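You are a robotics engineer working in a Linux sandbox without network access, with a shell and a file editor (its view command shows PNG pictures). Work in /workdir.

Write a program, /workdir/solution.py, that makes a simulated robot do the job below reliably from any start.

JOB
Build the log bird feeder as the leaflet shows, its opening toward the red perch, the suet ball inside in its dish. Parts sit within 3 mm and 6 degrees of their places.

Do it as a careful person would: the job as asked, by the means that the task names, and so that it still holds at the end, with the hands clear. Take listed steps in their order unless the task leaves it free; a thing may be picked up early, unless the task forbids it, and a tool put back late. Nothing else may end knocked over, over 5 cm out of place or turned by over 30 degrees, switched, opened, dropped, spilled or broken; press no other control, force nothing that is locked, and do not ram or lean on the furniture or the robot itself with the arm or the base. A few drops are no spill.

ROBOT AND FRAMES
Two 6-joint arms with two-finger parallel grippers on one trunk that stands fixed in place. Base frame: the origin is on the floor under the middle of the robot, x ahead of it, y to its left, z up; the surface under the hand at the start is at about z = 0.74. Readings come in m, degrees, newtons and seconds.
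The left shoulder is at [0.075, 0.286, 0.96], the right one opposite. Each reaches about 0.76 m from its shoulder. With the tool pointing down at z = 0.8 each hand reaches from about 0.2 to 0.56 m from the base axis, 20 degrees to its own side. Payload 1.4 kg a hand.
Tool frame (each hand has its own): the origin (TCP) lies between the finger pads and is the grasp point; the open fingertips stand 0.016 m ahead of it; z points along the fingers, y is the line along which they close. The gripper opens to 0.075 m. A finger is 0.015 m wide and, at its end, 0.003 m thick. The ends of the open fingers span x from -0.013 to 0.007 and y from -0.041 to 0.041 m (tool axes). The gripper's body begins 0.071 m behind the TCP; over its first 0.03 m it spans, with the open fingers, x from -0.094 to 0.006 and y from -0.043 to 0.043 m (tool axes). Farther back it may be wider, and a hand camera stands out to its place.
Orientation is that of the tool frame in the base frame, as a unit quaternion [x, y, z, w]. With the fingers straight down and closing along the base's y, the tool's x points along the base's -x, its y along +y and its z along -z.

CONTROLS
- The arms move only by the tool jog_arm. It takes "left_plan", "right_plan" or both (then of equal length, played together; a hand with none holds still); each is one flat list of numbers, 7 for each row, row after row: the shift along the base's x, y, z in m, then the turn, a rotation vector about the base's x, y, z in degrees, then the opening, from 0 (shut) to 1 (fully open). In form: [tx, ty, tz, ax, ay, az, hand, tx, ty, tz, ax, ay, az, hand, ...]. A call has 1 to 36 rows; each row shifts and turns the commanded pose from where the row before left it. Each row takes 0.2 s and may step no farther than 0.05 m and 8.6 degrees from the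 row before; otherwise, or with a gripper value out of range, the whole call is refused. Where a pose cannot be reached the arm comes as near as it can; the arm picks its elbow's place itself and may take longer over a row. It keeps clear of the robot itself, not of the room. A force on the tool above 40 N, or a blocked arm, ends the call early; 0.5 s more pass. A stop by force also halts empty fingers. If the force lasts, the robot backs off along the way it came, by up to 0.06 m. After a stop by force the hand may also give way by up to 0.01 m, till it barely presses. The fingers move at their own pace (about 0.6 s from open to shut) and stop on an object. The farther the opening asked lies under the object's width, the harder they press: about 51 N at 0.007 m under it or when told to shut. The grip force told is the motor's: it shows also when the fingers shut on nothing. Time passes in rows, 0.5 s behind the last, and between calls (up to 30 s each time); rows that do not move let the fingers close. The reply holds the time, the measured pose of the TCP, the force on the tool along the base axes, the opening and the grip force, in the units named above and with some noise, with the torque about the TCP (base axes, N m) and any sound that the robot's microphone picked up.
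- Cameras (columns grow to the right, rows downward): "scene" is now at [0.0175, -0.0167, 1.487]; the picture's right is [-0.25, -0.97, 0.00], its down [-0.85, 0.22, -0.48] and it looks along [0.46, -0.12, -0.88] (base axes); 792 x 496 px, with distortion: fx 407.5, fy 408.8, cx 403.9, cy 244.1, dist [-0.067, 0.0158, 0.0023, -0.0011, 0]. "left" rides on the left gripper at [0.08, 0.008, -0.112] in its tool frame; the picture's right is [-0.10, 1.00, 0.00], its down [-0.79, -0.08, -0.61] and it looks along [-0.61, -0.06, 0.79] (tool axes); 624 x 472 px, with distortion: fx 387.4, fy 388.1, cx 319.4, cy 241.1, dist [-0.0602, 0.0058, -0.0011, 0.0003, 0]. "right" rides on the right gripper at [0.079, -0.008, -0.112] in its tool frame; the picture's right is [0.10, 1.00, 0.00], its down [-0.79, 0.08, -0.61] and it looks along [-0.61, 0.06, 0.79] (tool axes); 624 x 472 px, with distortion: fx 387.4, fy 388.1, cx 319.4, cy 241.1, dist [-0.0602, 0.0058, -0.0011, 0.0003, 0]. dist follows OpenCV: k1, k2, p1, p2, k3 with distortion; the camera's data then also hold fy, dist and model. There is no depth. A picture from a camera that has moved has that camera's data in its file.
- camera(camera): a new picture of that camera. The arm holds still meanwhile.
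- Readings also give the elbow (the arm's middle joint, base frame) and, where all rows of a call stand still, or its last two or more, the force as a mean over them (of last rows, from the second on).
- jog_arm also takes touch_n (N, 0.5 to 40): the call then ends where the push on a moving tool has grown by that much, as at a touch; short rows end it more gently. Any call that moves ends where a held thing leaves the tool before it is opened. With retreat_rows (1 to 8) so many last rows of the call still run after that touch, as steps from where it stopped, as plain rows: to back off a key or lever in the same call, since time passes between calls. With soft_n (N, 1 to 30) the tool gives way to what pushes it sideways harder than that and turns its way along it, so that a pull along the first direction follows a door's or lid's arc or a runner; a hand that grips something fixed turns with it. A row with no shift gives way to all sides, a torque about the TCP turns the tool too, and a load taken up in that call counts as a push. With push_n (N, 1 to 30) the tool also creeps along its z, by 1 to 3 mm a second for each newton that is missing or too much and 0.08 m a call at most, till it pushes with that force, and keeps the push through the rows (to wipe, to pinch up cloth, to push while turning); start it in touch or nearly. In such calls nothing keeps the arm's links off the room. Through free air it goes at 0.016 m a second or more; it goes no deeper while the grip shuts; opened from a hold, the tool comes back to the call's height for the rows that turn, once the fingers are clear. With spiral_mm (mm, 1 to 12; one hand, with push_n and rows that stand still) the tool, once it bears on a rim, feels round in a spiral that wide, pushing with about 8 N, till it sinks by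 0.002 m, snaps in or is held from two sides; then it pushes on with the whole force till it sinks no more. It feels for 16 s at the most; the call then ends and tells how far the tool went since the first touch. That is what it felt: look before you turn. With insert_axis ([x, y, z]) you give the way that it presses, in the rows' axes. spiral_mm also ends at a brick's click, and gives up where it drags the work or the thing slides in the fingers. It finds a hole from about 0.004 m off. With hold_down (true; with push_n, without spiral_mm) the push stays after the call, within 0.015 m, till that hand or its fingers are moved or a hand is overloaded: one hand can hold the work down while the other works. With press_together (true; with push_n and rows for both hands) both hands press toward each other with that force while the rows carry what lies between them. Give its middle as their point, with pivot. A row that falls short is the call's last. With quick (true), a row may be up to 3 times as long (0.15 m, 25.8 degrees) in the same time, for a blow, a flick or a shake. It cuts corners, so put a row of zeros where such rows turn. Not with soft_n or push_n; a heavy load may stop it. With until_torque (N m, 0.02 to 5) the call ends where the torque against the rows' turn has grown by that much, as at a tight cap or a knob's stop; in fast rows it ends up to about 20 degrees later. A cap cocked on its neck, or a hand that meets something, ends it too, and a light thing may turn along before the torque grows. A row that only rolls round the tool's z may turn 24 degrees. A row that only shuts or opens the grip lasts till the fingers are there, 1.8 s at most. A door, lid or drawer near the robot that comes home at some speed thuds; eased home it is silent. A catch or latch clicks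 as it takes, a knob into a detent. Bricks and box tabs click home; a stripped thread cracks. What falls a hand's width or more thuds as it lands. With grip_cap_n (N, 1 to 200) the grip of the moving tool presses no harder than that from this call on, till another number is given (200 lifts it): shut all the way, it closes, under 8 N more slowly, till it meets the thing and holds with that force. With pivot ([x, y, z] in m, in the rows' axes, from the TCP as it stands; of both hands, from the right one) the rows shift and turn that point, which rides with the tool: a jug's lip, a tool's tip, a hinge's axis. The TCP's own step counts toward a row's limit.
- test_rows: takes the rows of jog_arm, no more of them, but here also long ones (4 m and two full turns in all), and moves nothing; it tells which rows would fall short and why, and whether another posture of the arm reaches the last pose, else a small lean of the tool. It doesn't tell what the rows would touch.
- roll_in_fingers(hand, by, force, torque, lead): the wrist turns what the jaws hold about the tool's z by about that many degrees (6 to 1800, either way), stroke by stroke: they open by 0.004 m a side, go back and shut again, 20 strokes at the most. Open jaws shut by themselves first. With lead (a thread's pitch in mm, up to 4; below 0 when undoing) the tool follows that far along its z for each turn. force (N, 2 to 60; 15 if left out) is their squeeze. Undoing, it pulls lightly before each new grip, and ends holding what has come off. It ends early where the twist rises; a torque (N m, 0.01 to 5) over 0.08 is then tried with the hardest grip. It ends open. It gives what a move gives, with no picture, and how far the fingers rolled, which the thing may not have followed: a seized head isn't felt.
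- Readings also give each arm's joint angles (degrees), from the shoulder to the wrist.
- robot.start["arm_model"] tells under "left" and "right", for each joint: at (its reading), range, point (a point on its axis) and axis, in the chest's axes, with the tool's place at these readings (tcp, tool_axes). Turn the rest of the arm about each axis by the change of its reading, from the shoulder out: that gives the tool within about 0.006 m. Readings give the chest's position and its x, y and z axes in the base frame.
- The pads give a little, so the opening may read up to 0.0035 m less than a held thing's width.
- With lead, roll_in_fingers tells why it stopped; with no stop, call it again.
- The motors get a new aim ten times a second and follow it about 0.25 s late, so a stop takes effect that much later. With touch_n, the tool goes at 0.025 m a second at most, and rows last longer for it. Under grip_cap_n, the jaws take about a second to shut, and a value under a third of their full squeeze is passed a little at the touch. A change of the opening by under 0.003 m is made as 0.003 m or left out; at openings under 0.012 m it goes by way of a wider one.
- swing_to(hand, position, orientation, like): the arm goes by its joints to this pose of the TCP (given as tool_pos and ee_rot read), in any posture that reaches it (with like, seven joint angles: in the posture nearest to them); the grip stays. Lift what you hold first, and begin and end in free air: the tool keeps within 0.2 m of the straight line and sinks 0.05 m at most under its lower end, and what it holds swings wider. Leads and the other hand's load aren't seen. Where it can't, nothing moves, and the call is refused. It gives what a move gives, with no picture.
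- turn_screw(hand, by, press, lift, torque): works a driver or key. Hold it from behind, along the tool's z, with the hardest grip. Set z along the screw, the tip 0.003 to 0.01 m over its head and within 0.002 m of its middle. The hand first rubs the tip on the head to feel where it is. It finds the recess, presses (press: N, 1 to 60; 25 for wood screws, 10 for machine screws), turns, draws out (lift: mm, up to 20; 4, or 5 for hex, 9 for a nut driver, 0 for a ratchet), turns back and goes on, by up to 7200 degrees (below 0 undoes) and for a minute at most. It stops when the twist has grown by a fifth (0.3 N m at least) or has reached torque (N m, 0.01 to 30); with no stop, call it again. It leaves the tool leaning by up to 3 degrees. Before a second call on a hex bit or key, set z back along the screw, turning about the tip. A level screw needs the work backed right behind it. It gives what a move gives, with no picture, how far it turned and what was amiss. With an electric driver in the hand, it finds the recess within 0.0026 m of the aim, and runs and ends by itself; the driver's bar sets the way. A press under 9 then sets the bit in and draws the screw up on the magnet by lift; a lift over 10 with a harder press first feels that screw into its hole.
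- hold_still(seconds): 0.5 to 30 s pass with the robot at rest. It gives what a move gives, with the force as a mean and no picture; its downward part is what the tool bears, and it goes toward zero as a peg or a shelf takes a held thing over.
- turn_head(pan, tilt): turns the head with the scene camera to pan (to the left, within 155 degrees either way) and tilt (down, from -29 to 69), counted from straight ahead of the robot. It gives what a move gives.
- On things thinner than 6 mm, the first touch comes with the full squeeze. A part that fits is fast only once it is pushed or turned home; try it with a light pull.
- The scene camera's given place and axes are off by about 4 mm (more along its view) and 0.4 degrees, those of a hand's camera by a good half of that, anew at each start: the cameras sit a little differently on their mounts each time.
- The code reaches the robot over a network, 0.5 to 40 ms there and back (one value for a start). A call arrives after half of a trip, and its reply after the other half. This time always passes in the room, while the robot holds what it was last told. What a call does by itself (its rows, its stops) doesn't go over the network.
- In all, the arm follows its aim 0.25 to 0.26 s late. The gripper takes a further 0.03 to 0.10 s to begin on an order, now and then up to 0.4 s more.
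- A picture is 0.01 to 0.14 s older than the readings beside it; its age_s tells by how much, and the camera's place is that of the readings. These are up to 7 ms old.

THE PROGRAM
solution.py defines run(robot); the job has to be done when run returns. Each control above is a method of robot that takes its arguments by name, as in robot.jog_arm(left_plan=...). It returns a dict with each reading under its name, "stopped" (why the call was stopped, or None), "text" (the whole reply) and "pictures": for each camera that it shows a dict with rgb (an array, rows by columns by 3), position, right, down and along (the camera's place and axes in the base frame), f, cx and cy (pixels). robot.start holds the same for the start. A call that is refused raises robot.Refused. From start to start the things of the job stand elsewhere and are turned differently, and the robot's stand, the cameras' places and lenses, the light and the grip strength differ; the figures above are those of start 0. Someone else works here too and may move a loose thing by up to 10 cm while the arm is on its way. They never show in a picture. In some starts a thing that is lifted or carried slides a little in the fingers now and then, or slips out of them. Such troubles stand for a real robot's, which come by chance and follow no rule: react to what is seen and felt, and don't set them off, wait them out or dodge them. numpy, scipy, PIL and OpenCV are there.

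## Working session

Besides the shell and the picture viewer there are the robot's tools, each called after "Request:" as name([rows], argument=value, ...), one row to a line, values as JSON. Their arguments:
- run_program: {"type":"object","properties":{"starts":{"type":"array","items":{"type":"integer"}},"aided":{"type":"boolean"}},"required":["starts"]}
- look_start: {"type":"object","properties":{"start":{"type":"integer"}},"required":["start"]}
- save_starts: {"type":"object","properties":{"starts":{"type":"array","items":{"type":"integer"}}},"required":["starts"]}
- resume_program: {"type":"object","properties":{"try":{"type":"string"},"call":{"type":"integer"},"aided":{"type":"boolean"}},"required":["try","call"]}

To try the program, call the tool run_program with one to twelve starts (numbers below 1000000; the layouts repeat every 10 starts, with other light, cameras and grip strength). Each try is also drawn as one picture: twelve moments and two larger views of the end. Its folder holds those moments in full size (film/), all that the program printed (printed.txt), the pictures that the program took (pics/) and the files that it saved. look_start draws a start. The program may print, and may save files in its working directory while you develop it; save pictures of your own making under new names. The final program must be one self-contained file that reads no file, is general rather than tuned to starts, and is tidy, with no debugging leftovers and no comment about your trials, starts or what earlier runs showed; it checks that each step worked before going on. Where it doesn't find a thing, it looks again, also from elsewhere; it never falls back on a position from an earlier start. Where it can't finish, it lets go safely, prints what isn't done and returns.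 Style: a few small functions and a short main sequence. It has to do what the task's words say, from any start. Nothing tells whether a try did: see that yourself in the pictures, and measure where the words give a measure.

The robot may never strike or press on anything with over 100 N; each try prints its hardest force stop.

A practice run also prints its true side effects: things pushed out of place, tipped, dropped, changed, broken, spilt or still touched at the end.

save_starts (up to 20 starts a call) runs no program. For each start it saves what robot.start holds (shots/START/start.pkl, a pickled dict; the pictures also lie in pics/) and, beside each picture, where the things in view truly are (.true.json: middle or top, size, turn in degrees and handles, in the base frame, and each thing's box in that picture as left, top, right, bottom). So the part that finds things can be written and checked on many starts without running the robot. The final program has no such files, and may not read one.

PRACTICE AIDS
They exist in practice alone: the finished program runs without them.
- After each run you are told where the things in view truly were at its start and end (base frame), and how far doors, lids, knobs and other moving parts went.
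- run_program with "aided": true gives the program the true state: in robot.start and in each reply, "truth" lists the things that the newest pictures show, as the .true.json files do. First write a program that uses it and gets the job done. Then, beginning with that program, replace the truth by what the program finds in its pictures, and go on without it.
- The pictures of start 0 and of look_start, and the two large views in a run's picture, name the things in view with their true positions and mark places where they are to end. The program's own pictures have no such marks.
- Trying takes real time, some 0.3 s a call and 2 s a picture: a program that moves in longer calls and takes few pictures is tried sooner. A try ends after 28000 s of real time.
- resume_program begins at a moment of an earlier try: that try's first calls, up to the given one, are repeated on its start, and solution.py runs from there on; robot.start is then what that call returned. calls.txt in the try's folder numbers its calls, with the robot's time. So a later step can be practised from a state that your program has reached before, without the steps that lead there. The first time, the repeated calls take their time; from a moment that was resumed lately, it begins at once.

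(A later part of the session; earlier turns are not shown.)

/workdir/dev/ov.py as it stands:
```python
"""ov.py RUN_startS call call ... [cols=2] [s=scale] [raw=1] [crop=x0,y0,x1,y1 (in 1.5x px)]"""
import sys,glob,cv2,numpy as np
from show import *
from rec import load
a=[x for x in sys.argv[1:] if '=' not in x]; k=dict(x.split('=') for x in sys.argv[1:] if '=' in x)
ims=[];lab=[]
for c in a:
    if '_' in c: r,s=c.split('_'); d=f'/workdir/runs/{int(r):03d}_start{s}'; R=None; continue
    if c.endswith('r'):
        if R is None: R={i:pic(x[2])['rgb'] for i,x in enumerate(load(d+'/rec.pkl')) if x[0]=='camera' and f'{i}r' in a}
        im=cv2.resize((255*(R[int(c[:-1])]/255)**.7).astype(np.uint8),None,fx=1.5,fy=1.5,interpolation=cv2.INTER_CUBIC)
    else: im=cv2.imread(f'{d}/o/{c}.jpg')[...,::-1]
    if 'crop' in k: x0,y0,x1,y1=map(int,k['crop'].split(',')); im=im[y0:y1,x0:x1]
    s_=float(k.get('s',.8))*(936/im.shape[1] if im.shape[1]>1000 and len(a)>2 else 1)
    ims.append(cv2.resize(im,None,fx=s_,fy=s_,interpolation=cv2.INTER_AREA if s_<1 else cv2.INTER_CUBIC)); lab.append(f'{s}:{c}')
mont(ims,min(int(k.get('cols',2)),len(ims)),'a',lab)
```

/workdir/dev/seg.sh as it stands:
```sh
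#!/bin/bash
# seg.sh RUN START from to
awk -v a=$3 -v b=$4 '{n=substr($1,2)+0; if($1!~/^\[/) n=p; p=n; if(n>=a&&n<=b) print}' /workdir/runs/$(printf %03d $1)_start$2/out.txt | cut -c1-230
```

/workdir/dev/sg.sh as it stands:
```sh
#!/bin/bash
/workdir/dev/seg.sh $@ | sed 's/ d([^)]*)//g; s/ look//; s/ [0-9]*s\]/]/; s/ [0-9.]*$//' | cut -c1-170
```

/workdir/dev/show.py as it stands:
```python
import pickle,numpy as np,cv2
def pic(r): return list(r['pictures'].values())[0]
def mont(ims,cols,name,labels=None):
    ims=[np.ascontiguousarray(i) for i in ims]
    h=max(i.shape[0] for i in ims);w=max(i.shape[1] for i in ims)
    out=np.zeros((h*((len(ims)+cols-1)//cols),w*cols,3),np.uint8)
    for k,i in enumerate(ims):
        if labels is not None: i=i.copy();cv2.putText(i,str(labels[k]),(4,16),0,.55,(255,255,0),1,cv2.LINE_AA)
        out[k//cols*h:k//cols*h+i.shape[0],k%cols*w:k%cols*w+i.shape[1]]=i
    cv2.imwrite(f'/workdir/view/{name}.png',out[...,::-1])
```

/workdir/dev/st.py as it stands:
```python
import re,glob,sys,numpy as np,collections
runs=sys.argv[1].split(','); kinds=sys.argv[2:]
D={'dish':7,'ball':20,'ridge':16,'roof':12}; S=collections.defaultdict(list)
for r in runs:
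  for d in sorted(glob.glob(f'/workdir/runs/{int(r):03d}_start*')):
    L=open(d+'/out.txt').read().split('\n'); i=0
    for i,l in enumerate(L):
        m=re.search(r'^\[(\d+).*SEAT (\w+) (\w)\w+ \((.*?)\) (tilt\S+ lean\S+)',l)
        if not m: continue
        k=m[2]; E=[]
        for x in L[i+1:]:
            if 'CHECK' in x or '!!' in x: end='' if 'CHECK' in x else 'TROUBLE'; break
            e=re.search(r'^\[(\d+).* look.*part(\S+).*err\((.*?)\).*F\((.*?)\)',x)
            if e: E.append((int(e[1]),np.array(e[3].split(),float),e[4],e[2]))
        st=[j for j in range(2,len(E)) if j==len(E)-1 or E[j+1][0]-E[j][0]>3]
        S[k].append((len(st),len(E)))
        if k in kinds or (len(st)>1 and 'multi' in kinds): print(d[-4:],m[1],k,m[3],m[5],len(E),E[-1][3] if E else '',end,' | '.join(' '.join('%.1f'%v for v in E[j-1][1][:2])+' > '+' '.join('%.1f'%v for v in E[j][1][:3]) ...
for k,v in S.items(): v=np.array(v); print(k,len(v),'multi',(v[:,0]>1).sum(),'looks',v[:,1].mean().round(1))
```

```bash
cd /workdir; cat src/d_vision.py; cd dev; ./sg.sh 28 5003 455 520
```

```text
# ---------------------------------------------------------------- fitting shapes to pictures

# In pixels: the error of one edge point, and the error that all points of an edge share.
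POINT_NOISE, EDGE_NOISE = 0.35, 0.3


class Body:
    """A frame that may hang on a parent frame and may have a shape."""

    def __init__(self, local, kind=None, parent=None):
        self.local, self.kind, self.shape, self.parent = local, kind, SHAPES.get(kind), parent
        self.prior, self.inspected = None, False

    @property
    def world(self):
        return self.parent.world @ self.local if self.parent else self.local

    @property
    def middle(self):
        return apply(self.world, self.shape.middle)

    def chain(self):
        return [self] + (self.parent.chain() if self.parent else [])

    def attach(self, parent):
        self.local, self.parent = inverse(parent.world) @ self.world if parent else self.world, parent


class View:
    """A picture with its lens, the frame of its camera and the likely material of each pixel."""

    def __init__(self, picture, camera):
        self.camera = camera
        self.focal = np.array([picture["f"], picture.get("fy", picture["f"])])
        self.centre = np.array([picture["cx"], picture["cy"]])
        self.dist = np.array(picture.get("dist", np.zeros(5)), float)
        self.rgb = cv2.GaussianBlur(np.asarray(picture["rgb"], np.float32), (0, 0), 0.6)
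        self.size = np.array(self.rgb.shape[1::-1])
        self.chances = material_chances(self.rgb)

    def pixels(self, seen):
        """Pixels of points that are given in the camera's axes."""
        depth = np.maximum(seen[..., 2], 0.01)
        x, y = np.clip(seen[..., 0] / depth, -1.8, 1.8), np.clip(seen[..., 1] / depth, -1.8, 1.8)
        k1, k2, p1, p2, k3 = self.dist
        r2 = x * x + y * y
        gain = 1 + r2 * (k1 + r2 * (k2 + r2 * k3))
        return np.stack([x * gain + 2 * p1 * x * y + p2 * (r2 + 2 * x * x),
                         y * gain + 2 * p2 * x * y + p1 * (r2 + 2 * y * y)], -1) * self.focal + self.centre

    def project(self, points):
        return self.pixels(apply(inverse(self.camera.world), points))

    def rays(self, pixels):
        flat = cv2.undistortPoints(((pixels - self.centre) / self.focal)[:, None], np.eye(3), self.dist)[:, 0]
        return unit(np.c_[flat, np.ones(len(flat))]) @ self.camera.world[:3, :3].T

    def holds(self, pixels, margin=3):
        return ((pixels > margin) & (pixels < self.size - 1 - margin)).all(-1)

    def likeness(self, pixels, material, lenience):
        """The chance that pixels show a material; anything else but cloth counts by that lenience."""
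        u, v = (np.clip(pixels[..., i] + 0.5, 0, self.size[i] - 1).astype(int) for i in (0, 1))
        own = self.chances[v, u, material]
        return own + lenience * (material != CLOTH) * (1 - self.chances[v, u, CLOTH] - own)

    def bareness(self, body):
        """The share of a body's surface in whose place the picture shows the cloth."""
        pixels = self.project(apply(body.world, body.shape.spots - 2 * MM * body.shape.spot_normals))
        return (self.likeness(pixels, CLOTH, 0) * self.holds(pixels)).mean()

    def cast(self, rays, bodies):
        """Distance, material and index of the body (-1: the table) that each ray meets first."""
        eye = self.camera.world[:3, 3]
        distance = (TABLE_Z - eye[2]) / np.minimum(rays[:, 2], -1e-3)
        material, owner = np.full(len(rays), CLOTH), np.full(len(rays), -1)
        for i, body in enumerate(bodies):
            T = body.world
            d, m = body.shape.cast((eye - T[:3, 3]) @ T[:3, :3], rays @ T[:3, :3])
            hit = d < distance
            distance[hit], material[hit], owner[hit] = d[hit], m[hit], i
        return distance, material, owner


class Outline:
    """The edge points of some bodies that a view should show, with the material on either side."""

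    def __init__(self, view, bodies, screens=()):
        self.view, self.bodies = view, list(bodies)
        eye = view.camera.world[:3, 3]
        rows = np.vstack([self.facing(view, body, i) for i, body in enumerate(bodies)])
        self.keep(rows)
        points, along = self.placed()
        rays, far = unit(points - eye), length(points - eye)
        out = unit(np.cross(along, rays)) / view.focal[0]
        probes = np.vstack([rays + 0.3 * out, rays - 2 * out, rays + 2 * out])
        distance, material, owner = (a.reshape(3, -1) for a in view.cast(probes, [*bodies, *screens]))
        free = distance > far - 2 * MM - 6 * far / view.focal[0]
        clear = free[0] & free[2] & (material[1] == self.inner)
        clear &= np.where(self.rim, free[1] | (owner[1] == self.owner), free[1] & (material[2] == self.inner))
        self.keep(rows[clear])
        self.outer, self.slack = material[2][clear], 1.1 + 0.3 * MM * view.focal[0] / far[clear]

    @staticmethod
    def facing(view, body, index):
        s, T = body.shape, body.world
        rays = unit(s.points - apply(inverse(T), view.camera.world[:3, 3]))
        front_a, front_b = (rays * s.face_a).sum(1) < 0, (rays * s.face_b).sum(1) < 0
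        bend, rim = (s.face_a * s.face_b).sum(1), front_a != front_b
        corner, out = s.face_a + s.face_b, unit(np.cross(s.along, rays))
        sign = np.where((out * corner).sum(1) < 0, -1, 1)[:, None]
        rounded = np.where(rim[:, None], out * sign, unit(corner)) - corner / (1 + bend[:, None])
        use = np.where(rim, s.radius >= 0, front_a & (bend < 0.7)) & view.holds(view.project(apply(T, s.points)))
        apart = s.face_a - s.face_b
        brighter = np.sign((apart * out * sign).sum(1) * s.radius) * (apart @ T[2, :3]) * ~rim
        return np.c_[s.points + s.radius[:, None] * rounded, s.along * sign * np.linalg.det(T), s.spacing, s.material, rim,
                     np.full(len(rim), index), brighter, s.fellows][use]

    def keep(self, rows):
        self.points, self.along, (self.spacing, self.brighter, self.fellows) = rows[:, :3], rows[:, 3:6], rows[:, [6, 10, 11]].T
        self.inner, self.rim, self.owner = rows[:, 7].astype(int), rows[:, 8] > 0, rows[:, 9].astype(int)

    def placed(self):
        T = np.array([b.world for b in self.bodies])[self.owner]
        return (np.einsum("nij,nj->ni", T[:, :3, :3], self.points) + T[:, :3, 3],
                np.einsum("nij,nj->ni", T[:, :3, :3], self.along))

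    def search(self, reach):
        """Looks across each edge point, up to reach pixels, for the picture's edge."""
        view, (points, along) = self.view, self.placed()
        at = view.project(points)
        run = view.project(points + along * self.spacing[:, None]) - at
        tangent = unit(run)
        self.normal = np.c_[tangent[:, 1], -tangent[:, 0]]
        steps = np.arange(-reach - 3, reach + 4)
        line = at[:, None] + steps[:, None] * self.normal[:, None]
        if not len(at):
            self.found, self.weight, self.extent = at, np.zeros(0), np.zeros(0)
            return
        colour = sum(cv2.remap(view.rgb, (line + k * tangent[:, None]).astype(np.float32), None, cv2.INTER_LINEAR,
                               borderMode=cv2.BORDER_REPLICATE) for k in (-1, 0, 1)) / 3
        slope = length(colour[:, 2:] - colour[:, :-2])
        before, here, after = slope[:, 1:-3], slope[:, 2:-2], slope[:, 3:-1]
        own = view.likeness(line, self.inner[:, None], 0.75 * (self.outer == CLOTH)[:, None])
        inside, outside = np.maximum(own[:, :-6], own[:, 1:-5]), np.minimum(own[:, 6:], own[:, 5:-1])
        border, glossy = (self.inner != self.outer)[:, None], (self.inner == GREEN)[:, None]
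        fitting = (0.1 + inside) * (0.1 + np.where(border, 1 - outside, outside)) / 1.21
        fitting = np.where(glossy & ~border, np.maximum(inside, outside), fitting)
        rise = np.sign((colour[:, 4:-2] - colour[:, 2:-4]).sum(2))
        fitting *= np.where(rise * (self.brighter[:, None] - (glossy & ~border & self.rim[:, None])) < -0.5, 0.25, 1)
        quality = here ** 2 / (here ** 2 + 14 ** 2) * fitting * (here >= before) * (here > after)
        rows = np.arange(len(at))
        best = (quality * here ** 0.5 * np.exp(-(steps[3:-3] / (reach + 1)) ** 2)).argmax(1)
        a, b, c = before[rows, best], here[rows, best], after[rows, best]
        fine = np.clip((c - a) / (2 * (2 * b - a - c) + 1e-6), -0.5, 0.5)
        bloom = 0.17 * np.log((colour[rows, best + 1].sum(1) + 10) / (colour[rows, best + 5].sum(1) + 10))
        self.found = at + (best - reach + fine - bloom)[:, None] * self.normal
        self.extent = np.minimum(length(run) / 6, 1) * np.where(border | glossy, 1, 0.4)[:, 0]
        self.weight = quality[rows, best] * self.extent

    def misses(self):
        return ((self.found - self.view.project(self.placed()[0])) * self.normal).sum(1)

    def jacobian(self, free):
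        """How each edge point moves across its edge, in pixels, with the steps of the free bodies."""
        view, points = self.view, self.placed()[0]
        at = view.project(points)
        pull = np.stack([((view.project(points + e) - at) * self.normal).sum(1) for e in np.eye(3) * 1e-5], 1) / 1e-5
        blocks = []
        for body in free:
            T = body.world
            sign = np.array([int(body in b.chain()) for b in self.bodies])[self.owner] - (body in view.camera.chain())
            local = pull @ T[:3, :3] * sign[:, None]
            blocks += [local, np.cross((points - T[:3, 3]) @ T[:3, :3], local)]
        return np.hstack(blocks)

    def support(self, bodies):
        """The share of these bodies' edges that the picture bears out, and how much edge there is."""
        mine = np.isin(self.owner, [i for i, b in enumerate(self.bodies) if b in bodies])
        amount = self.extent[mine].sum()
        return (self.weight * (np.abs(self.misses()) < self.slack))[mine].sum() / (amount + 1e-6), amount


def fit(views, bodies, priors, reaches=(6, 3, 2), screens=()):
    """Moves the frames in priors {body: (local pose, covariance)} until the bodies' edges match the views."""
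    free = list(priors)
    stiffness = block_diag(*[np.linalg.inv(priors[b][1]) for b in free])
    for reach in reaches:
        outlines = [Outline(view, bodies, screens) for view in views]
        for scale in (reach / 2, reach / 3):
            for outline in outlines:
                outline.search(reach)
            J = np.vstack([o.jacobian(free) for o in outlines])
            miss = np.concatenate([o.misses() for o in outlines])
            trust = np.concatenate([o.weight / (POINT_NOISE ** 2 + EDGE_NOISE ** 2 * o.fellows * o.extent) for o in outlines])
            strain = np.concatenate([offset(priors[b][0], b.local) for b in free])
            step = np.zeros(len(strain))
            for _ in range(5):
                weighted = J.T * (trust / (1 + ((miss - J @ step) / scale) ** 2))
                information = weighted @ J + stiffness
                step = np.linalg.solve(information, weighted @ miss - stiffness @ strain)
            for body, part in zip(free, step.reshape(-1, 6)):
                body.local = body.local @ nudge(part)
    doubt = np.linalg.inv(information)
    return outlines, {b: doubt[6 * i:6 * i + 6, 6 * i:6 * i + 6] for i, b in enumerate(free)}


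def align_roughly(view, bodies, mover, covariance, screens=()):
    """Searches widely for the step of one frame that lays the bodies' surfaces on pixels of their materials."""
    dice = np.random.default_rng(0)
    grid = np.mgrid[-60:view.size[0] + 60:7, -60:view.size[1]:7].reshape(2, -1).T.astype(float)
    rays = view.rays(grid)
    distance, material, owner = view.cast(rays, bodies)
    layout = material.reshape(len(np.unique(grid[:, 0])), -1).astype(np.uint8)
    close = cv2.morphologyEx(layout, cv2.MORPH_GRADIENT, np.ones((7, 7))).ravel() > 0
    hidden = view.cast(rays, screens)[0] < distance
    use = dice.permutation(np.flatnonzero(close & (distance < 1)))[:500]
    if len(use) < 20:
        return
    depth = np.where(owner < 0, 9, distance).reshape(layout.shape).astype(np.float32)
    depth = np.where(owner < 0, cv2.erode(depth, np.ones((9, 9))).ravel(), distance)
    points = view.camera.world[:3, 3] + rays[use] * depth[use, None]
    T, sign = mover.world, -1 if mover in view.camera.chain() else 1
    at = view.project(points)
    flow = np.array([view.project(apply(T @ nudge(sign * e) @ inverse(T), points)) - at for e in np.eye(6) * 1e-4])
    hidden = cv2.dilate(hidden.reshape(layout.shape).astype(np.uint8), np.ones((2, 2))) > 0
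    root = np.linalg.cholesky(covariance)
    best, cloud = np.zeros((1, 6)), np.eye(6) * 1.3 ** 2
    for count in (2500, 900, 600, 500, 400, 400):
        tries = np.vstack([best, best[dice.integers(len(best), size=count)]
                           + dice.multivariate_normal(np.zeros(6), cloud, count)])
        pixels = (at + np.tensordot(tries @ root.T, flow, 1) / 1e-4).astype(np.float32)
        u, v = (np.clip((pixels[..., i] + 63.5) / 7, 0, layout.shape[i] - 1).astype(int) for i in (0, 1))
        gain = np.where(view.holds(pixels) & ~hidden[u, v], np.log(0.1 + view.likeness(pixels, material[use], 0.4)), -0.6)
        best = tries[np.argsort((tries ** 2).sum(1) * 1.5 - gain.sum(1))[:25]]
        cloud = np.cov(best.T) * 0.5 + np.eye(6) * 1e-4
    mover.local = mover.local @ nudge(root @ best[0])


def refit(views, part, mover, covariance, screens, guesses=()):
    """Searches widely for a pose of one part that matches the views clearly better, and tells whether there is one."""
    def rated(start, reaches=(12, 5, 3, 2), freedom=1):
        mover.local = start
        outlines, _ = fit(views, [part], {mover: (first, covariance * freedom)}, reaches, screens)
        step, matched = offset(first, mover.local), sum((share - 0.1) * amount for share, amount in (o.support([part]) for o in outlines))
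        return matched - step @ np.linalg.solve(covariance, step) / 2, mover.local

    first = mover.local
    to_beat = rated(first, (2,), 1e-4)[0]
    align_roughly(views[-1], [part], mover, covariance, screens)
    results = [rated(start) for start in (mover.local, first, *guesses)]
    mover.local = max(results, key=itemgetter(0))[1]
    within, slides = inverse(mover.world) @ part.world, np.outer([4, 9, 15, 22, 30], [-MM, MM]).ravel()
    results += [rated(start) for start in mover.local @ within @ shift(slides[np.abs(slides) < part.shape.high[0]]) @ inverse(within)]
    score, best = max(results, key=itemgetter(0))
    mover.local = best if score > 1.1 * to_beat + 1.5 else first
    return mover.local is best
[455]   shut 17.4 58.0 F(-1 -0 4)
[457]   l sup.53 part.56/83 pinch(1.4 0.2 -0.4 0.1 0.3 0.2) err(0.0 -0.2 -0.7 -0.1 -0.4 -0.2) F(-1 1 -4)
[457] SEAT gable left (481 -133 873) tilt52 lean-0 q(-55 57 52 30 41 39)
[461]   lr sup.50/.45 part.50/69,.36/60 pinch(1.6 0.2 -0.6 0.2 0.1 0.2) err(3.4 -1.0 48.3 0.0 -1.1 -1.4) F(-0 0 1)
[464]   lr sup.44/.43 part.56/77,.35/55 pinch(1.7 0.2 -0.9 0.2 -0.0 0.1) err(2.8 2.3 15.3 0.7 -0.2 -0.0) F(4 -7 1)
[467]   lr sup.45/.43 part.56/77,.34/56 pinch(1.7 0.2 -0.8 0.2 0.0 0.2) err(-0.6 1.6 15.5 0.1 -0.0 0.3) F(4 -8 -1)
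[470]   lr sup.44/.41 part.59/79,.35/50 pinch(1.9 0.2 -0.9 0.2 0.2 0.2) err(1.5 -0.2 4.6 -0.8 -0.5 0.5) F(1 -0 2)
[474]   lr sup.43/.44 part.52/75,.34/56 pinch(1.7 0.2 -0.8 0.2 0.0 0.2) err(0.2 -1.6 18.6 0.3 -0.4 -0.2) F(2 -4 1)
[477]   lr sup.45/.43 part.57/77,.35/56 pinch(1.8 0.2 -0.9 0.2 0.0 0.2) err(-0.7 -0.0 16.0 -0.1 -0.3 -0.3) F(4 -3 1)
[480]   lr sup.44/.41 part.55/76,.40/41 pinch(1.9 0.2 -0.7 0.2 0.4 0.2) err(0.2 0.3 -0.5 0.1 0.1 0.2) F(0 -1 1)
[482]   CHECK
[484]   lr sup.54/.44 part.78/64,.57/59 err(0.6 0.2 0.3 0.1 -0.2 0.2) F(-2 5 -2)
[487]   seats 0:0.00/0 1:0.07/2 2:0.79/6 3:0.48/8 4:0.44/10 5:0.50/4 6:0.60/5 7:0.69/5 8:0.51/17 9:0.67/27 10:0.73/30 11:0.64/27
[487] survey True 19 gone [] new []
[487] === STEP 12 gable
[487] PICK gable left (607 52 772) tilt35 lean0 c0.7 at(-19 0 24) w18 o33 mis0 q(-25 63 59 20 -0 -4)
[489]   l sup.50 part.83/87 err(-27.1 -4.8 -37.8 -0.7 0.1 -0.3) F(-1 -0 2)
[491]   l sup.50 part.82/91 err(-25.6 1.9 -38.6 -0.5 -0.1 -0.1) F(-0 1 2)
[493]   l sup.49 part.67/109 err(0.3 0.7 0.4 0.2 -0.1 -0.2) F(-0 0 2)
[495]   shut 17.2 56.8 F(0 1 0)
[497]   REFIT gable (10.3 0.1 9.7 0.1 -0.8 0.0)
[497]   l sup.45 part.70/102 pinch(11.2 0.2 10.7 -0.4 -1.3 0.0) err(-11.3 -0.0 -10.1 0.4 1.3 -0.0) F(1 -0 -4)
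[497] DOWN gable left (331 20 786) tilt34 lean-0 q(-48 23 129 -10 3 3)
[499]   l sup.54 part.75/102 pinch(11.6 0.2 11.8 -0.4 0.9 0.1) err(0.3 -0.8 12.5 -0.2 1.5 -0.4) F(-1 1 1)
[504]   seats 0:0.00/0 1:0.05/2 2:0.78/5 3:0.54/8 4:0.44/10 5:0.52/4 6:0.56/5 7:0.63/6 8:0.53/17 9:0.72/27 10:0.66/30 11:0.65/27
[504] survey True 19 gone [] new []
[504] === STEP 12 gable
[504] PICK gable right (361 -6 778) tilt4 lean-0 c0.5 at(17 0 30) w18 o38 mis0 q(49 42 94 41 4 89)
[507]   r sup.78 part.86/121 err(0.5 6.8 -46.9 -1.1 -0.8 0.4) F(0 1 2)
[509]   r sup.77 part.88/128 err(-1.5 -0.1 -44.8 0.5 -0.3 0.1) F(-0 -1 2)
[511]   r sup.75 part.77/147 err(-0.4 -0.7 -1.5 0.3 -0.1 -0.2) F(-0 -0 2)
[513]   shut 17.2 56.3 F(-1 -1 2)
[515]   r sup.66 part.69/127 pinch(0.0 0.1 -1.3 0.3 0.2 0.2) err(-0.4 -0.1 -0.2 -0.3 -0.3 -0.2) F(0 1 -3)
[515] SEAT gable right (481 -263 886) tilt4 lean0 q(5 42 67 63 -2 -5)
[519]   rl sup.48/.61 part.50/122,.64/65 pinch(-0.0 0.1 -1.4 0.2 0.2 0.3) err(-3.7 1.3 46.0 0.4 0.6 0.5) F(-1 -0 1)
```

```bash
cd /workdir/dev; ./sg.sh 28 5003 525 640 | cut -c1-200; export OMP_NUM_THREADS=1; python st.py 27,28 ridge | tail -40
```

```text
[525]   rl sup.45/.59 part.48/111,.53/46 pinch(-0.1 0.1 -1.3 0.3 0.3 0.3) err(-0.1 -0.1 1.0 -0.0 -0.1 -0.0) F(5 0 2)
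[527]   CHECK
[529]   rl sup.49/.58 part.60/129,.55/59 err(-0.4 -0.2 0.3 -0.1 0.1 0.0) F(-4 -0 -2)
[532]   seats 0:0.00/0 1:0.05/1 2:0.79/6 3:0.52/8 4:0.42/9 5:0.40/4 6:0.52/5 7:0.72/5 8:0.43/7 9:0.71/20 10:0.63/26 11:0.65/27 12:0.52/27
[532] survey True 19 gone [] new []
[532] === STEP 13 ridge
[532] PICK ridge right (497 -494 763) tilt4 lean-0 c1.0 at(4 0 16) w14 o30 mis0 q(-22 64 55 54 -0 21)
[534]   r sup.59 part.66/100 err(-1.6 7.0 -45.7 -0.0 0.1 0.3) F(0 -0 1)
[536]   r sup.58 part.62/111 err(-4.4 0.9 -45.6 0.2 -0.1 -0.3) F(-1 1 1)
[538]   r sup.43 part.44/118 err(-1.5 0.6 -0.2 -0.6 -0.1 -0.1) F(-1 1 1)
[540]   shut 13.4 58.2 F(7 -3 0)
[542]   r sup.47 part.48/87 pinch(-1.1 0.8 -0.1 -0.5 -0.4 0.4) err(-0.5 -0.8 -0.1 0.5 0.3 -0.4) F(2 -0 -2)
[542] SEAT ridge right (497 -201 904) tilt4 lean-1 q(17 42 63 70 3 73)
[546]   rl sup.55/.56 part.42/98,.56/69 pinch(-3.0 0.7 -5.1 -0.7 -0.1 0.3) err(2.4 1.9 53.3 0.5 0.4 -0.5) F(-4 -1 -2)
[549]   rl sup.53/.56 part.44/98,.63/71 pinch(-2.8 0.7 -5.2 -0.7 -0.4 0.2) err(2.6 -0.8 15.9 -0.1 0.7 0.1) F(7 2 1)
[552]   rl sup.53/.56 part.44/98,.62/72 pinch(-3.0 0.7 -5.2 -0.7 -0.3 0.2) err(0.2 -1.3 18.1 -0.1 0.0 -0.0) F(6 2 0)
[555]   rl sup.54/.56 part.41/96,.59/67 pinch(-2.4 0.7 -4.8 -0.7 -0.2 0.4) err(-0.9 2.5 4.9 0.7 0.3 -0.2) F(-5 -1 -0)
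[557]   CHECK
[559]   REFIT ridge (4.9 -0.2 0.6 -5.6 1.9 1.4)
[559]   rl sup.50/.53 part.46/112,.28/76 err(4.1 2.9 0.8 -5.9 1.6 0.4) F(-7 -1 -2)
[562]   REFIT ridge (-0.2 -3.5 0.2 -13.4 0.3 0.1)
[562]   rl sup.55/.58 part.67/133,.63/83 err(-1.1 -1.4 1.3 -15.1 0.1 0.1) F(5 -0 2)
[565]   REFIT ridge (-0.2 -3.5 0.5 -14.1 0.1 0.2)
[565]   rl sup.51/.57 part.66/131,.62/83 err(-1.1 -1.7 1.4 -15.8 0.1 0.4) F(4 -0 1)
[565] !! Trouble: the ridge does not sit right
[572]   seats 0:0.00/0 1:0.00/1 2:0.80/6 3:0.51/8 4:0.21/9 5:0.47/4 6:0.55/6 7:0.72/5 8:0.48/8 10:0.65/25 11:0.49/27 12:0.39/27
[572] survey False 18 gone ['long'] new [('ridge', '(615 -260 740)', np.float64(1.0))]
[574]   seats 0:0.06/0 1:0.02/1 2:0.79/5 3:0.46/7 5:0.34/4 6:0.54/6 7:0.75/5 8:0.34/9 10:0.67/25 11:0.52/29 12:0.41/26
[574] survey False 17 gone ['long'] new []
[576]   seats 0:0.00/0 1:0.04/2 2:0.57/10 3:0.35/11 5:0.41/4 6:0.46/5 7:0.42/8 8:0.27/10 10:0.62/28 11:0.48/26 12:0.44/28
[576] survey False 17 gone ['ridge'] new [('ridge', '(613 -265 740)', np.float64(1.0))]
[578]   r sup.73 part.00/0 err(494.9 -197.1 741.3 -12.3 12.5 -89.4) F(0 -3 1)
[579]   r sup.73 part.00/0 err(494.9 -197.1 741.3 -12.3 12.5 -89.4) F(0 -3 1)
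[579]   LOCATE long None 2s
[581]   r sup.35 part.00/0 err(494.9 -197.1 741.3 -12.3 12.5 -89.4) F(-7 -2 -3)
[583]   r sup.34 part.00/0 err(494.9 -197.1 741.3 -12.3 12.5 -89.4) F(2 2 1)
[584]   LOCATE long ('(559 -211 833)', 'up', '(-0.1 0.5 0.9)', 'propped') 4s
[585]   r sup.70 part.00/0 err(494.9 -197.1 741.3 -12.3 12.5 -89.4) F(-0 -3 1)
[586]   r sup.71 part.00/0 err(494.9 -197.1 741.3 -12.3 12.5 -89.4) F(-0 -3 1)
[586]   LOCATE long ('(522 195 755)', 'up', '(0.0 0.2 1.0)', 'propped') 3s
[588]   r sup.41 part.00/0 err(494.9 -197.1 741.3 -12.3 12.5 -89.4) F(-8 -1 -2)
[590]   r sup.32 part.00/0 err(494.9 -197.1 741.3 -12.3 12.5 -89.4) F(8 0 1)
[591]   LOCATE ridge ('(501 -198 900)', 'up', '(-0.0 0.3 1.0)', 'propped') 4s
[593]   r sup.50 part.00/0 err(494.9 -197.1 741.3 -12.3 12.5 -89.4) F(-7 -1 -1)
[595]   r sup.47 part.00/0 err(494.9 -197.1 741.3 -12.3 12.5 -89.4) F(0 -0 -2)
[596]   LOCATE ridge None 2s
[598]   r sup.67 part.00/0 err(494.9 -197.1 741.3 -12.3 12.5 -89.4) F(-6 -2 -2)
[600]   r sup.56 part.00/0 err(494.9 -197.1 741.3 -12.3 12.5 -89.4) F(-7 -1 -3)
[601]   LOCATE ridge None 2s
[603]   r sup.53 part.00/0 err(494.9 -197.1 741.3 -12.3 12.5 -89.4) F(-6 3 -1)
[605]   r sup.37 part.00/0 err(494.9 -197.1 741.3 -12.3 12.5 -89.4) F(1 -1 1)
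[606]   LOCATE ridge None 2s
[606] === STEP 4 long
[606] PICK ridge right (501 -177 901) tilt17 lean-7 c5.3 at(23 -0 16) w14 o40 mis11 q(5 43 68 70 16 -103)
[608]   r sup.52 part.52/122 err(11.9 -1.6 -42.4 0.0 -0.2 -0.2) F(7 1 2)
[610]   r sup.54 part.48/102 err(0.4 0.3 -1.3 -0.5 0.5 -0.0) F(-0 -0 1)
[612]   shut 13.6 57.8 F(0 -0 1)
[614]   r sup.59 part.61/101 pinch(-0.4 0.5 0.1 -0.3 -0.6 -0.4) err(0.7 -0.5 -1.4 0.3 1.1 0.4) F(-6 -1 -2)
[614] DOWN ridge right (385 63 765) tilt16 lean-0 q(39 58 72 47 16 -93)
[616]   r sup.54 part.57/105 pinch(-1.7 0.6 0.4 -0.4 -1.9 -0.3) err(-2.4 4.6 13.5 0.1 1.7 -1.0) F(-1 0 1)
[621]   seats 0:0.00/0 1:0.02/2 2:0.68/5 3:0.34/9 5:0.42/4 6:0.30/5 7:0.69/6 8:0.39/8 10:0.67/25 11:0.63/26 12:0.49/27
[621] survey False 18 gone ['long'] new []
[623]   seats 0:0.08/0 1:0.00/2 2:0.79/5 3:0.41/9 5:0.33/4 6:0.53/5 7:0.75/5 8:0.44/7 10:0.68/25 11:0.65/27 12:0.45/27
[623] survey False 18 gone [] new []
[625]   seats 0:0.00/0 1:0.00/3 2:0.69/7 3:0.41/10 5:0.48/4 6:0.46/4 7:0.52/8 8:0.37/8 10:0.60/28 11:0.60/27 12:0.55/28
[625] survey False 18 gone [] new []
[628]   r sup.47 part.00/0 err(-1.0 -2.0 -0.0 0.0 -0.0 0.1) F(-6 -2 -1)
[630]   r sup.42 part.80/1 err(-1.0 -1.2 -0.0 0.0 -0.0 -0.2) F(-7 -0 -3)
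[631]   LOCATE long None 3s
[633]   l sup.70 part.78/119 err(3.3 -1.0 -0.0 0.0 -0.0 0.8) F(-6 2 -1)
[635]   l sup.51 part.00/0 err(3.3 -1.0 -0.0 0.0 -0.0 0.8) F(-3 2 -0)
[636]   LOCATE long None 2s
[638]   r sup.42 part.00/0 err(3.3 -1.0 -0.0 0.0 -0.0 0.8) F(-6 2 -0)
[640]   r sup.29 part.00/0 err(3.3 -1.0 -0.0 0.0 -0.0 0.8) F(0 -0 -1)
2000 543 ridge r tilt6 lean-1 6 .46/96,.68/61  -0.4 -0.4 > 0.3 -0.5 -0.9
4000 537 ridge r tilt6 lean-1 4 .49/99,.67/67  0.8 -0.0 > 0.5 -0.3 3.1
4001 473 ridge r tilt11 lean-0 4 .64/77,.67/57  -0.5 -0.2 > -0.3 0.4 -1.9
4002 423 ridge r tilt32 lean0 6 .22/86,.69/72  0.2 -0.9 > -1.1 0.2 1.2
4003 537 ridge r tilt5 lean-0 0  TROUBLE 
4003 588 ridge r tilt5 lean-0 4 .27/68,.71/72  -0.1 -1.0 > -0.5 -0.1 0.7
4004 586 ridge r tilt21 lean0 3 .52/89,.64/68  -0.4 0.4 > -0.6 1.1 3.2
4005 490 ridge r tilt7 lean-0 4 .63/88,.62/58  -0.7 1.2 > 0.4 -0.3 2.5
4006 464 ridge r tilt7 lean0 3 .42/108,.64/62  0.5 -1.4 > -1.3 -0.2 0.4
4007 467 ridge r tilt6 lean-0 4 .46/96,.65/61  0.1 -1.2 > 0.4 0.2 0.5
4008 534 ridge r tilt17 lean-0 3 .43/101,.68/62  0.9 -1.1 > 0.3 1.1 0.5
4009 477 ridge r tilt4 lean-0 4 .56/75,.59/73  -0.0 0.6 > -0.4 -0.5 1.2
4010 500 ridge r tilt6 lean0 3 .28/84,.68/62  -0.5 -0.1 > 0.6 0.5 -0.4
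5000 555 ridge r tilt7 lean-1 3 .56/104,.70/65  -0.8 -0.3 > 0.3 -1.0 0.9
5001 449 ridge r tilt10 lean0 4 .71/87,.69/66  -0.1 -0.2 > -0.5 -0.7 1.8
5002 435 ridge r tilt32 lean0 6 .42/88,.71/74  0.2 0.0 > -0.9 1.3 2.7
5003 542 ridge r tilt4 lean-1 4 .41/96,.59/67  0.2 -1.3 > -0.9 2.5 4.9
5004 526 ridge r tilt21 lean1 4 .54/72,.70/62  0.2 -0.8 > -0.3 0.9 0.5
5005 462 ridge r tilt7 lean0 5 .47/96,.63/55  -0.2 -1.4 > 0.9 -0.5 -0.2
5006 480 ridge r tilt8 lean-0 5 .43/95,.75/60  -0.3 0.3 > -0.4 -0.5 -0.5
5007 480 ridge r tilt6 lean-1 3 .45/102,.72/71  -0.2 -1.5 > -1.1 0.7 3.7
5008 445 ridge r tilt17 lean-0 4 .37/98,.68/62  0.3 -0.2 > 0.6 0.4 0.9
5009 525 ridge r tilt3 lean-0 4 .68/90,.70/68  0.2 -0.1 > -0.3 -0.4 1.1
5013 478 ridge r tilt5 lean-1 3 .53/97,.54/69  -0.7 -0.2 > -1.3 -0.1 1.5
5019 563 ridge r tilt4 lean-0 3 .64/99,.68/65  -0.7 0.8 > 0.2 0.0 1.2
dish 24 multi 1 looks 4.2
ball 24 multi 0 looks 3.7
cross 98 multi 1 looks 3.9
long 76 multi 0 looks 4.1
stub 48 multi 0 looks 4.0
gable 48 multi 1 looks 4.4
ridge 25 multi 0 looks 3.8
roof 47 multi 2 looks 5.5
turret 24 multi 4 looks 6.8
```

```bash
cd /workdir/dev; grep -n "Trouble" ../runs/028_start5000/out.txt | cut -c1-140; ./sg.sh 28 5000 55 130; echo; ./sg.sh 28 5009 45 100
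```

```text
39:[76] !! Trouble: the ball is not where it was
66:[112] !! Trouble: the ball is not where it was
76:[123] !! Trouble: the ball is not where it was
241:[422] !! Trouble: the long has slipped out of the fingers
367:[658] !! Trouble: the turret is not where it was
415:[744] !! Trouble: the turret does not sit right
429:[766] !! Trouble: the turret is not to be seen
440:[777] !! Trouble: the turret is not to be seen
454:[790] !! Trouble: the turret is not where it was
[58]   rl sup.54/.63 part.46/153,.59/34 pinch(-0.5 -0.0 -3.1 0.5 -0.1 -0.1) err(3.1 0.1 41.9 0.1 -0.0 0.4) F(-6 -1 -1)
[61]   rl sup.52/.63 part.48/152,.55/31 pinch(-0.8 0.0 -2.9 0.5 0.2 -0.1) err(0.4 -1.8 9.7 -0.3 0.3 -0.3) F(-6 0 0)
[64]   rl sup.50/.65 part.48/152,.59/31 pinch(-0.6 -0.0 -3.1 0.5 0.2 -0.1) err(0.4 -0.6 10.1 0.2 0.2 -0.0) F(-1 -1 1)
[67]   rl sup.51/.65 part.51/133,.73/25 pinch(-0.5 -0.0 -2.8 0.5 -0.8 -0.1) err(-0.1 -0.6 -0.5 0.7 -0.6 0.0) F(-1 -0 1)
[69]   CHECK
[71]   rl sup.57/.66 part.58/109,.79/34 err(-0.4 -0.1 -0.0 0.0 0.1 0.0) F(1 -0 -2)
[74]   seats 0:0.37/16
[74] survey True 19 gone [] new []
[74] === STEP 1 ball
[74] PICK ball right (630 -417 769) tilt21 lean0 c1.0 at(0 1 22) w40 o62 mis0 q(-22 76 36 58 19 -104)
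[76]   REFIT ball (-93.8 -32.8 0.0 0.0 -0.0 -3.0)
[76]   r sup.45 part.62/46 err(-44.2 -90.3 -55.6 3.3 -0.2 -4.1) F(7 -2 -2)
[76] !! Trouble: the ball is not where it was
[80]   seats 0:0.37/16
[80] survey True 19 gone [] new [('ball', '(725 -416 740)', np.float64(1.0))]
[82]   r sup.61 part.00/0 err(52.1 -86.6 -93.2 -18.9 -45.6 -98.2) F(1 0 0)
[84]   r sup.44 part.00/0 err(-26.0 -47.0 -113.6 -25.9 -21.0 -148.6) F(-1 0 -1)
[85]   LOCATE ball ('(726 -419 760)', 'up', '(-0.0 0.0 1.0)', 'flat') 2s
[85] === STEP 1 ball
[85] PICK cross right (621 -199 768) tilt43 lean0 c2.5 at(-39 0 21) w18 o37 mis0 q(18 77 32 56 -42 -70)
[87]   r sup.53 part.68/98 err(-23.2 -1.6 -37.4 -1.3 0.9 -1.3) F(2 1 -0)
[89]   r sup.50 part.65/99 err(-23.4 -6.8 -30.8 0.2 0.2 -0.5) F(-0 -0 2)
[91]   r sup.54 part.68/105 err(-31.7 -7.7 -30.5 0.1 0.1 0.3) F(-2 -1 2)
[93]   r sup.51 part.65/99 err(-24.7 -8.6 -31.7 0.5 0.3 -0.3) F(1 0 1)
[95]   REFIT cross (-8.6 -0.0 -0.0 0.0 -0.0 0.1)
[95]   r sup.44 part.70/98 err(-39.8 -4.9 -28.9 -0.2 -0.2 0.8) F(-1 0 2)
[97]   r sup.29 part.29/40 err(4.7 -0.5 -1.6 -0.1 0.5 -0.1) F(-0 -0 2)
[99]   r sup.26 part.29/42 err(2.3 0.2 1.2 -0.2 0.4 -0.3) F(-6 -2 1)
[101]   shut 17.3 49.9 F(1 0 -1)
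[103]   REFIT cross (-11.2 0.0 0.9 -0.0 0.8 -0.0)
[103]   r sup.35 part.49/53 pinch(-12.0 0.0 0.5 0.2 0.3 0.2) err(14.3 -0.1 0.7 -0.2 0.1 -0.2) F(0 -2 -2)
[103] DOWN cross right (311 -317 758) tilt42 lean-0 q(-24 22 144 16 41 103)
[105]   r sup.39 part.30/51 pinch(-11.3 0.0 0.5 0.1 -0.1 0.2) err(3.5 3.8 12.6 -0.5 -0.5 -0.9) F(-1 1 3)
[110]   seats 0:0.41/16
[110] survey True 19 gone [] new []
[110] === STEP 1 ball
[110] PICK ball right (719 -419 767) tilt58 lean-11 c10.9 at(0 0 22) w40 o75 mis29 q(-19 84 28 23 44 56)
[112]   REFIT ball (16.3 -20.8 0.0 -0.0 0.0 -0.2)
[112]   r sup.27 part.19/37 err(-23.6 -32.1 -30.6 -7.8 -1.1 -4.2) F(6 -3 -2)
[112] !! Trouble: the ball is not where it was
[116]   seats 0:0.40/16
[116] survey True 19 gone [] new [('ball', '(725 -416 740)', np.float64(1.0))]
[118]   r sup.63 part.00/0 err(-86.2 25.9 -75.8 50.9 21.8 55.3) F(-9 1 -2)
[120]   r sup.36 part.00/0 err(-42.6 -18.5 -118.6 8.8 18.3 22.5) F(6 -2 -1)
[121]   LOCATE ball ('(728 -419 760)', 'up', '(-0.0 0.0 1.0)', 'flat') 2s
[121] === STEP 1 ball
[121] PICK ball right (723 -422 766) tilt57 lean-14 c12.6 at(1 -0 21) w40 o73 mis15 q(-18 85 26 23 41 58)
[123]   REFIT ball (59.1 16.9 0.0 -0.0 0.0 -0.7)
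[123]   r sup.31 part.21/13 err(-4.4 -56.0 -47.3 -2.2 0.2 -1.5) F(5 -2 -1)
[123] !! Trouble: the ball is not where it was
[127]   seats 0:0.39/16
[127] survey True 19 gone [] new [('ball', '(725 -416 740)', np.float64(1.0))]
[129]   r sup.61 part.00/0 err(-72.3 3.5 -89.7 53.7 22.5 61.9) F(-9 1 -1)

[46]   r sup.57 part.64/120 pinch(-2.0 0.4 -1.1 -0.3 1.8 -0.0) err(1.1 4.0 16.4 -1.1 -1.3 -0.2) F(0 0 2)
[51] survey True 19 gone [] new []
[51] === STEP 0 dish
[51] PICK dish left (663 14 764) tilt45 lean0 c0.8 at(-0 -1 18) w54 o72 mis0 q(-24 74 44 15 -8 -8)
[54]   REFIT dish (-18.0 -46.3 -0.1 0.0 0.0 -1.6)
[54]   l sup.47 part.80/70 err(-69.4 -23.9 6.7 -0.2 1.1 -0.1) F(-0 -0 1)
[54] !! Trouble: the dish is not where it was
[58] survey True 19 gone [] new [('dish', '(634 76 740)', np.float64(1.0))]
[60]   l sup.70 part.00/0 err(-33.6 13.1 -136.5 6.7 20.5 9.4) F(-7 1 -0)
[62]   l sup.59 part.00/0 err(-38.1 -43.0 -110.6 -25.0 16.1 -32.5) F(-0 1 -2)
[63]   LOCATE dish ('(633 74 750)', 'up', '(0.0 0.0 1.0)', 'flat') 2s
[63] === STEP 0 dish
[63] PICK dish left (629 74 764) tilt35 lean0 c0.7 at(-0 -0 17) w54 o75 mis0 q(-23 64 60 18 7 10)
[66]   l sup.54 part.61/128 err(-27.8 0.2 -38.5 0.1 -0.6 -0.4) F(-1 0 2)
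[68]   l sup.58 part.64/123 err(0.1 1.0 -0.8 -0.3 -0.1 -0.4) F(-1 0 2)
[70]   shut 53.4 15.7 F(-4 2 -0)
[71]   ROBOT jog_arm {'stopped': 'stopped in row 5 (left hand): the held thing left the tool; the commanded pose is now the measured one', 'stopped in row 5 (left hand)':
[72] !! Trouble: the left arm stopped in row 5 (left hand): the held thing left the tool; the commanded pose is now the measured one
[73] !! Trouble: the dish has slipped out of the fingers
[77] survey True 19 gone [] new [('dish', '(639 75 740)', np.float64(1.0))]
[79]   l sup.65 part.00/0 err(6.7 47.8 -30.6 24.9 6.0 40.5) F(-7 2 -1)
[81]   l sup.47 part.00/0 err(19.6 -43.5 -22.4 -17.7 0.8 -22.7) F(-3 1 -1)
[82]   LOCATE dish ('(638 72 750)', 'up', '(0.0 0.0 1.0)', 'flat') 3s
[82] === STEP 0 dish
[82] PICK dish left (635 76 764) tilt34 lean0 c0.8 at(-0 0 17) w54 o66 mis0 q(-19 72 43 34 -18 -30)
[84]   l sup.61 part.58/126 err(-24.3 -1.5 -42.0 0.4 0.4 -0.3) F(2 -0 1)
[86]   l sup.59 part.58/114 err(0.5 0.5 0.6 -0.1 0.2 -0.2) F(-7 2 0)
[88]   shut 52.0 15.4 F(3 -1 1)
[90]   l sup.59 part.59/124 pinch(1.1 0.2 -0.6 0.3 0.2 -0.1) err(-0.5 -0.2 1.2 -0.3 -0.0 0.1) F(9 -3 -1)
[90] DOWN dish left (274 -94 763) tilt34 lean0 q(-56 53 78 53 -33 -101)
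[92]   l sup.48 part.54/125 pinch(1.4 0.1 0.3 0.1 -1.2 -0.1) err(-0.1 2.2 18.3 0.1 -1.8 -0.1) F(1 0 1)
[97] survey True 19 gone [] new []
[97] === STEP 0 dish
[97] PICK dish right (271 -92 765) tilt3 lean-0 c0.4 at(-0 -2 17) w54 o68 mis0 q(40 22 133 21 -3 -92)
[99]   r sup.58 part.56/135 err(-8.3 2.6 -41.9 0.8 0.1 -2.3) F(0 -1 2)
```

```bash
cd /workdir/dev; export OMP_NUM_THREADS=1; ./sg.sh 28 5000 130 175; python ov.py 28_5000 112 123 134 127
```

```text
[131]   r sup.39 part.00/0 err(-24.5 -31.1 -133.8 11.6 18.0 29.0) F(6 -2 -1)
[132]   LOCATE ball ('(727 -419 760)', 'up', '(-0.0 -0.0 1.0)', 'flat') 2s
[132] === STEP 1 ball
[132] PICK ball right (721 -419 766) tilt58 lean-0 c2.4 at(-0 0 21) w40 o48 mis0 q(-13 69 62 -11 10 12)
[134]   r sup.33 part.22/55 err(-45.1 3.1 -19.8 -0.1 0.8 0.0) F(-1 1 2)
[136]   r sup.34 part.20/55 err(-38.4 0.1 -24.5 -0.2 -0.2 0.2) F(0 0 2)
[138]   r sup.23 part.21/47 err(-3.2 -1.6 -0.9 -0.4 -0.7 0.1) F(-7 2 2)
[140]   shut 40.9 5.4 F(-1 1 1)
[142]   r sup.34 part.23/53 pinch(1.1 -0.1 -1.0 0.1 0.2 0.0) err(-4.3 0.1 0.1 -0.1 -0.9 -0.0) F(7 -2 -4)
[142] SEAT ball right (499 -192 803) tilt59 lean-0 q(23 30 132 -38 -33 -19)
[146]   rl sup.43/.57 part.33/28,.07/9 pinch(1.3 -0.1 -1.2 0.1 0.2 0.0) err(-1.1 -7.7 38.9 -1.1 1.3 0.2) F(4 2 -3)
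[149]   rl sup.36/.59 part.26/34,.12/7 pinch(1.1 -0.1 -1.1 0.1 0.2 0.1) err(-3.5 -2.7 18.1 -0.3 1.0 0.1) F(-3 -1 1)
[152]   rl sup.35/.59 part.25/28,.13/8 pinch(1.4 -0.1 -1.2 0.1 0.3 0.1) err(-0.3 2.6 23.0 0.3 0.1 0.2) F(-1 1 2)
[155]   rl sup.36/.59 part.32/32,.11/8 pinch(2.8 -0.1 -0.1 0.1 -0.4 0.1) err(-0.1 0.2 19.4 0.2 -0.6 0.1) F(-0 0 2)
[158]   rl sup.35/.59 part.28/21,.04/4 pinch(2.9 -0.1 -0.3 0.1 0.1 0.0) err(-2.3 -1.6 -0.7 -0.0 0.8 0.4) F(-3 -1 2)
[160]   CHECK
[162]   rl sup.46/.60 part.18/29,.04/13 err(-0.4 0.8 -0.3 -0.0 -0.0 0.0) F(-0 -0 -2)
[165]   seats 0:0.05/9 1:0.56/10
[165] survey True 19 gone [] new []
[165] === STEP 2 cross
[165] PICK cross right (331 -278 761) tilt20 lean-0 c0.6 at(-11 0 13) w18 o31 mis0 q(-0 16 142 13 19 79)
[167]   r sup.58 part.60/100 err(-15.1 2.9 -46.5 -0.1 -1.5 0.8) F(-0 -0 1)
[169]   r sup.50 part.55/113 err(0.6 1.4 -2.8 -0.1 -0.0 -0.1) F(-1 -1 2)
[171]   shut 17.5 51.5 F(-1 0 -0)
[173]   r sup.53 part.45/96 pinch(-0.2 -0.0 -2.1 0.0 0.2 0.3) err(0.8 0.0 -0.7 -0.0 -0.3 -0.3) F(1 1 -3)
[173] SEAT cross right (490 -129 796) tilt21 lean-0 q(22 40 91 26 -7 -17)
```

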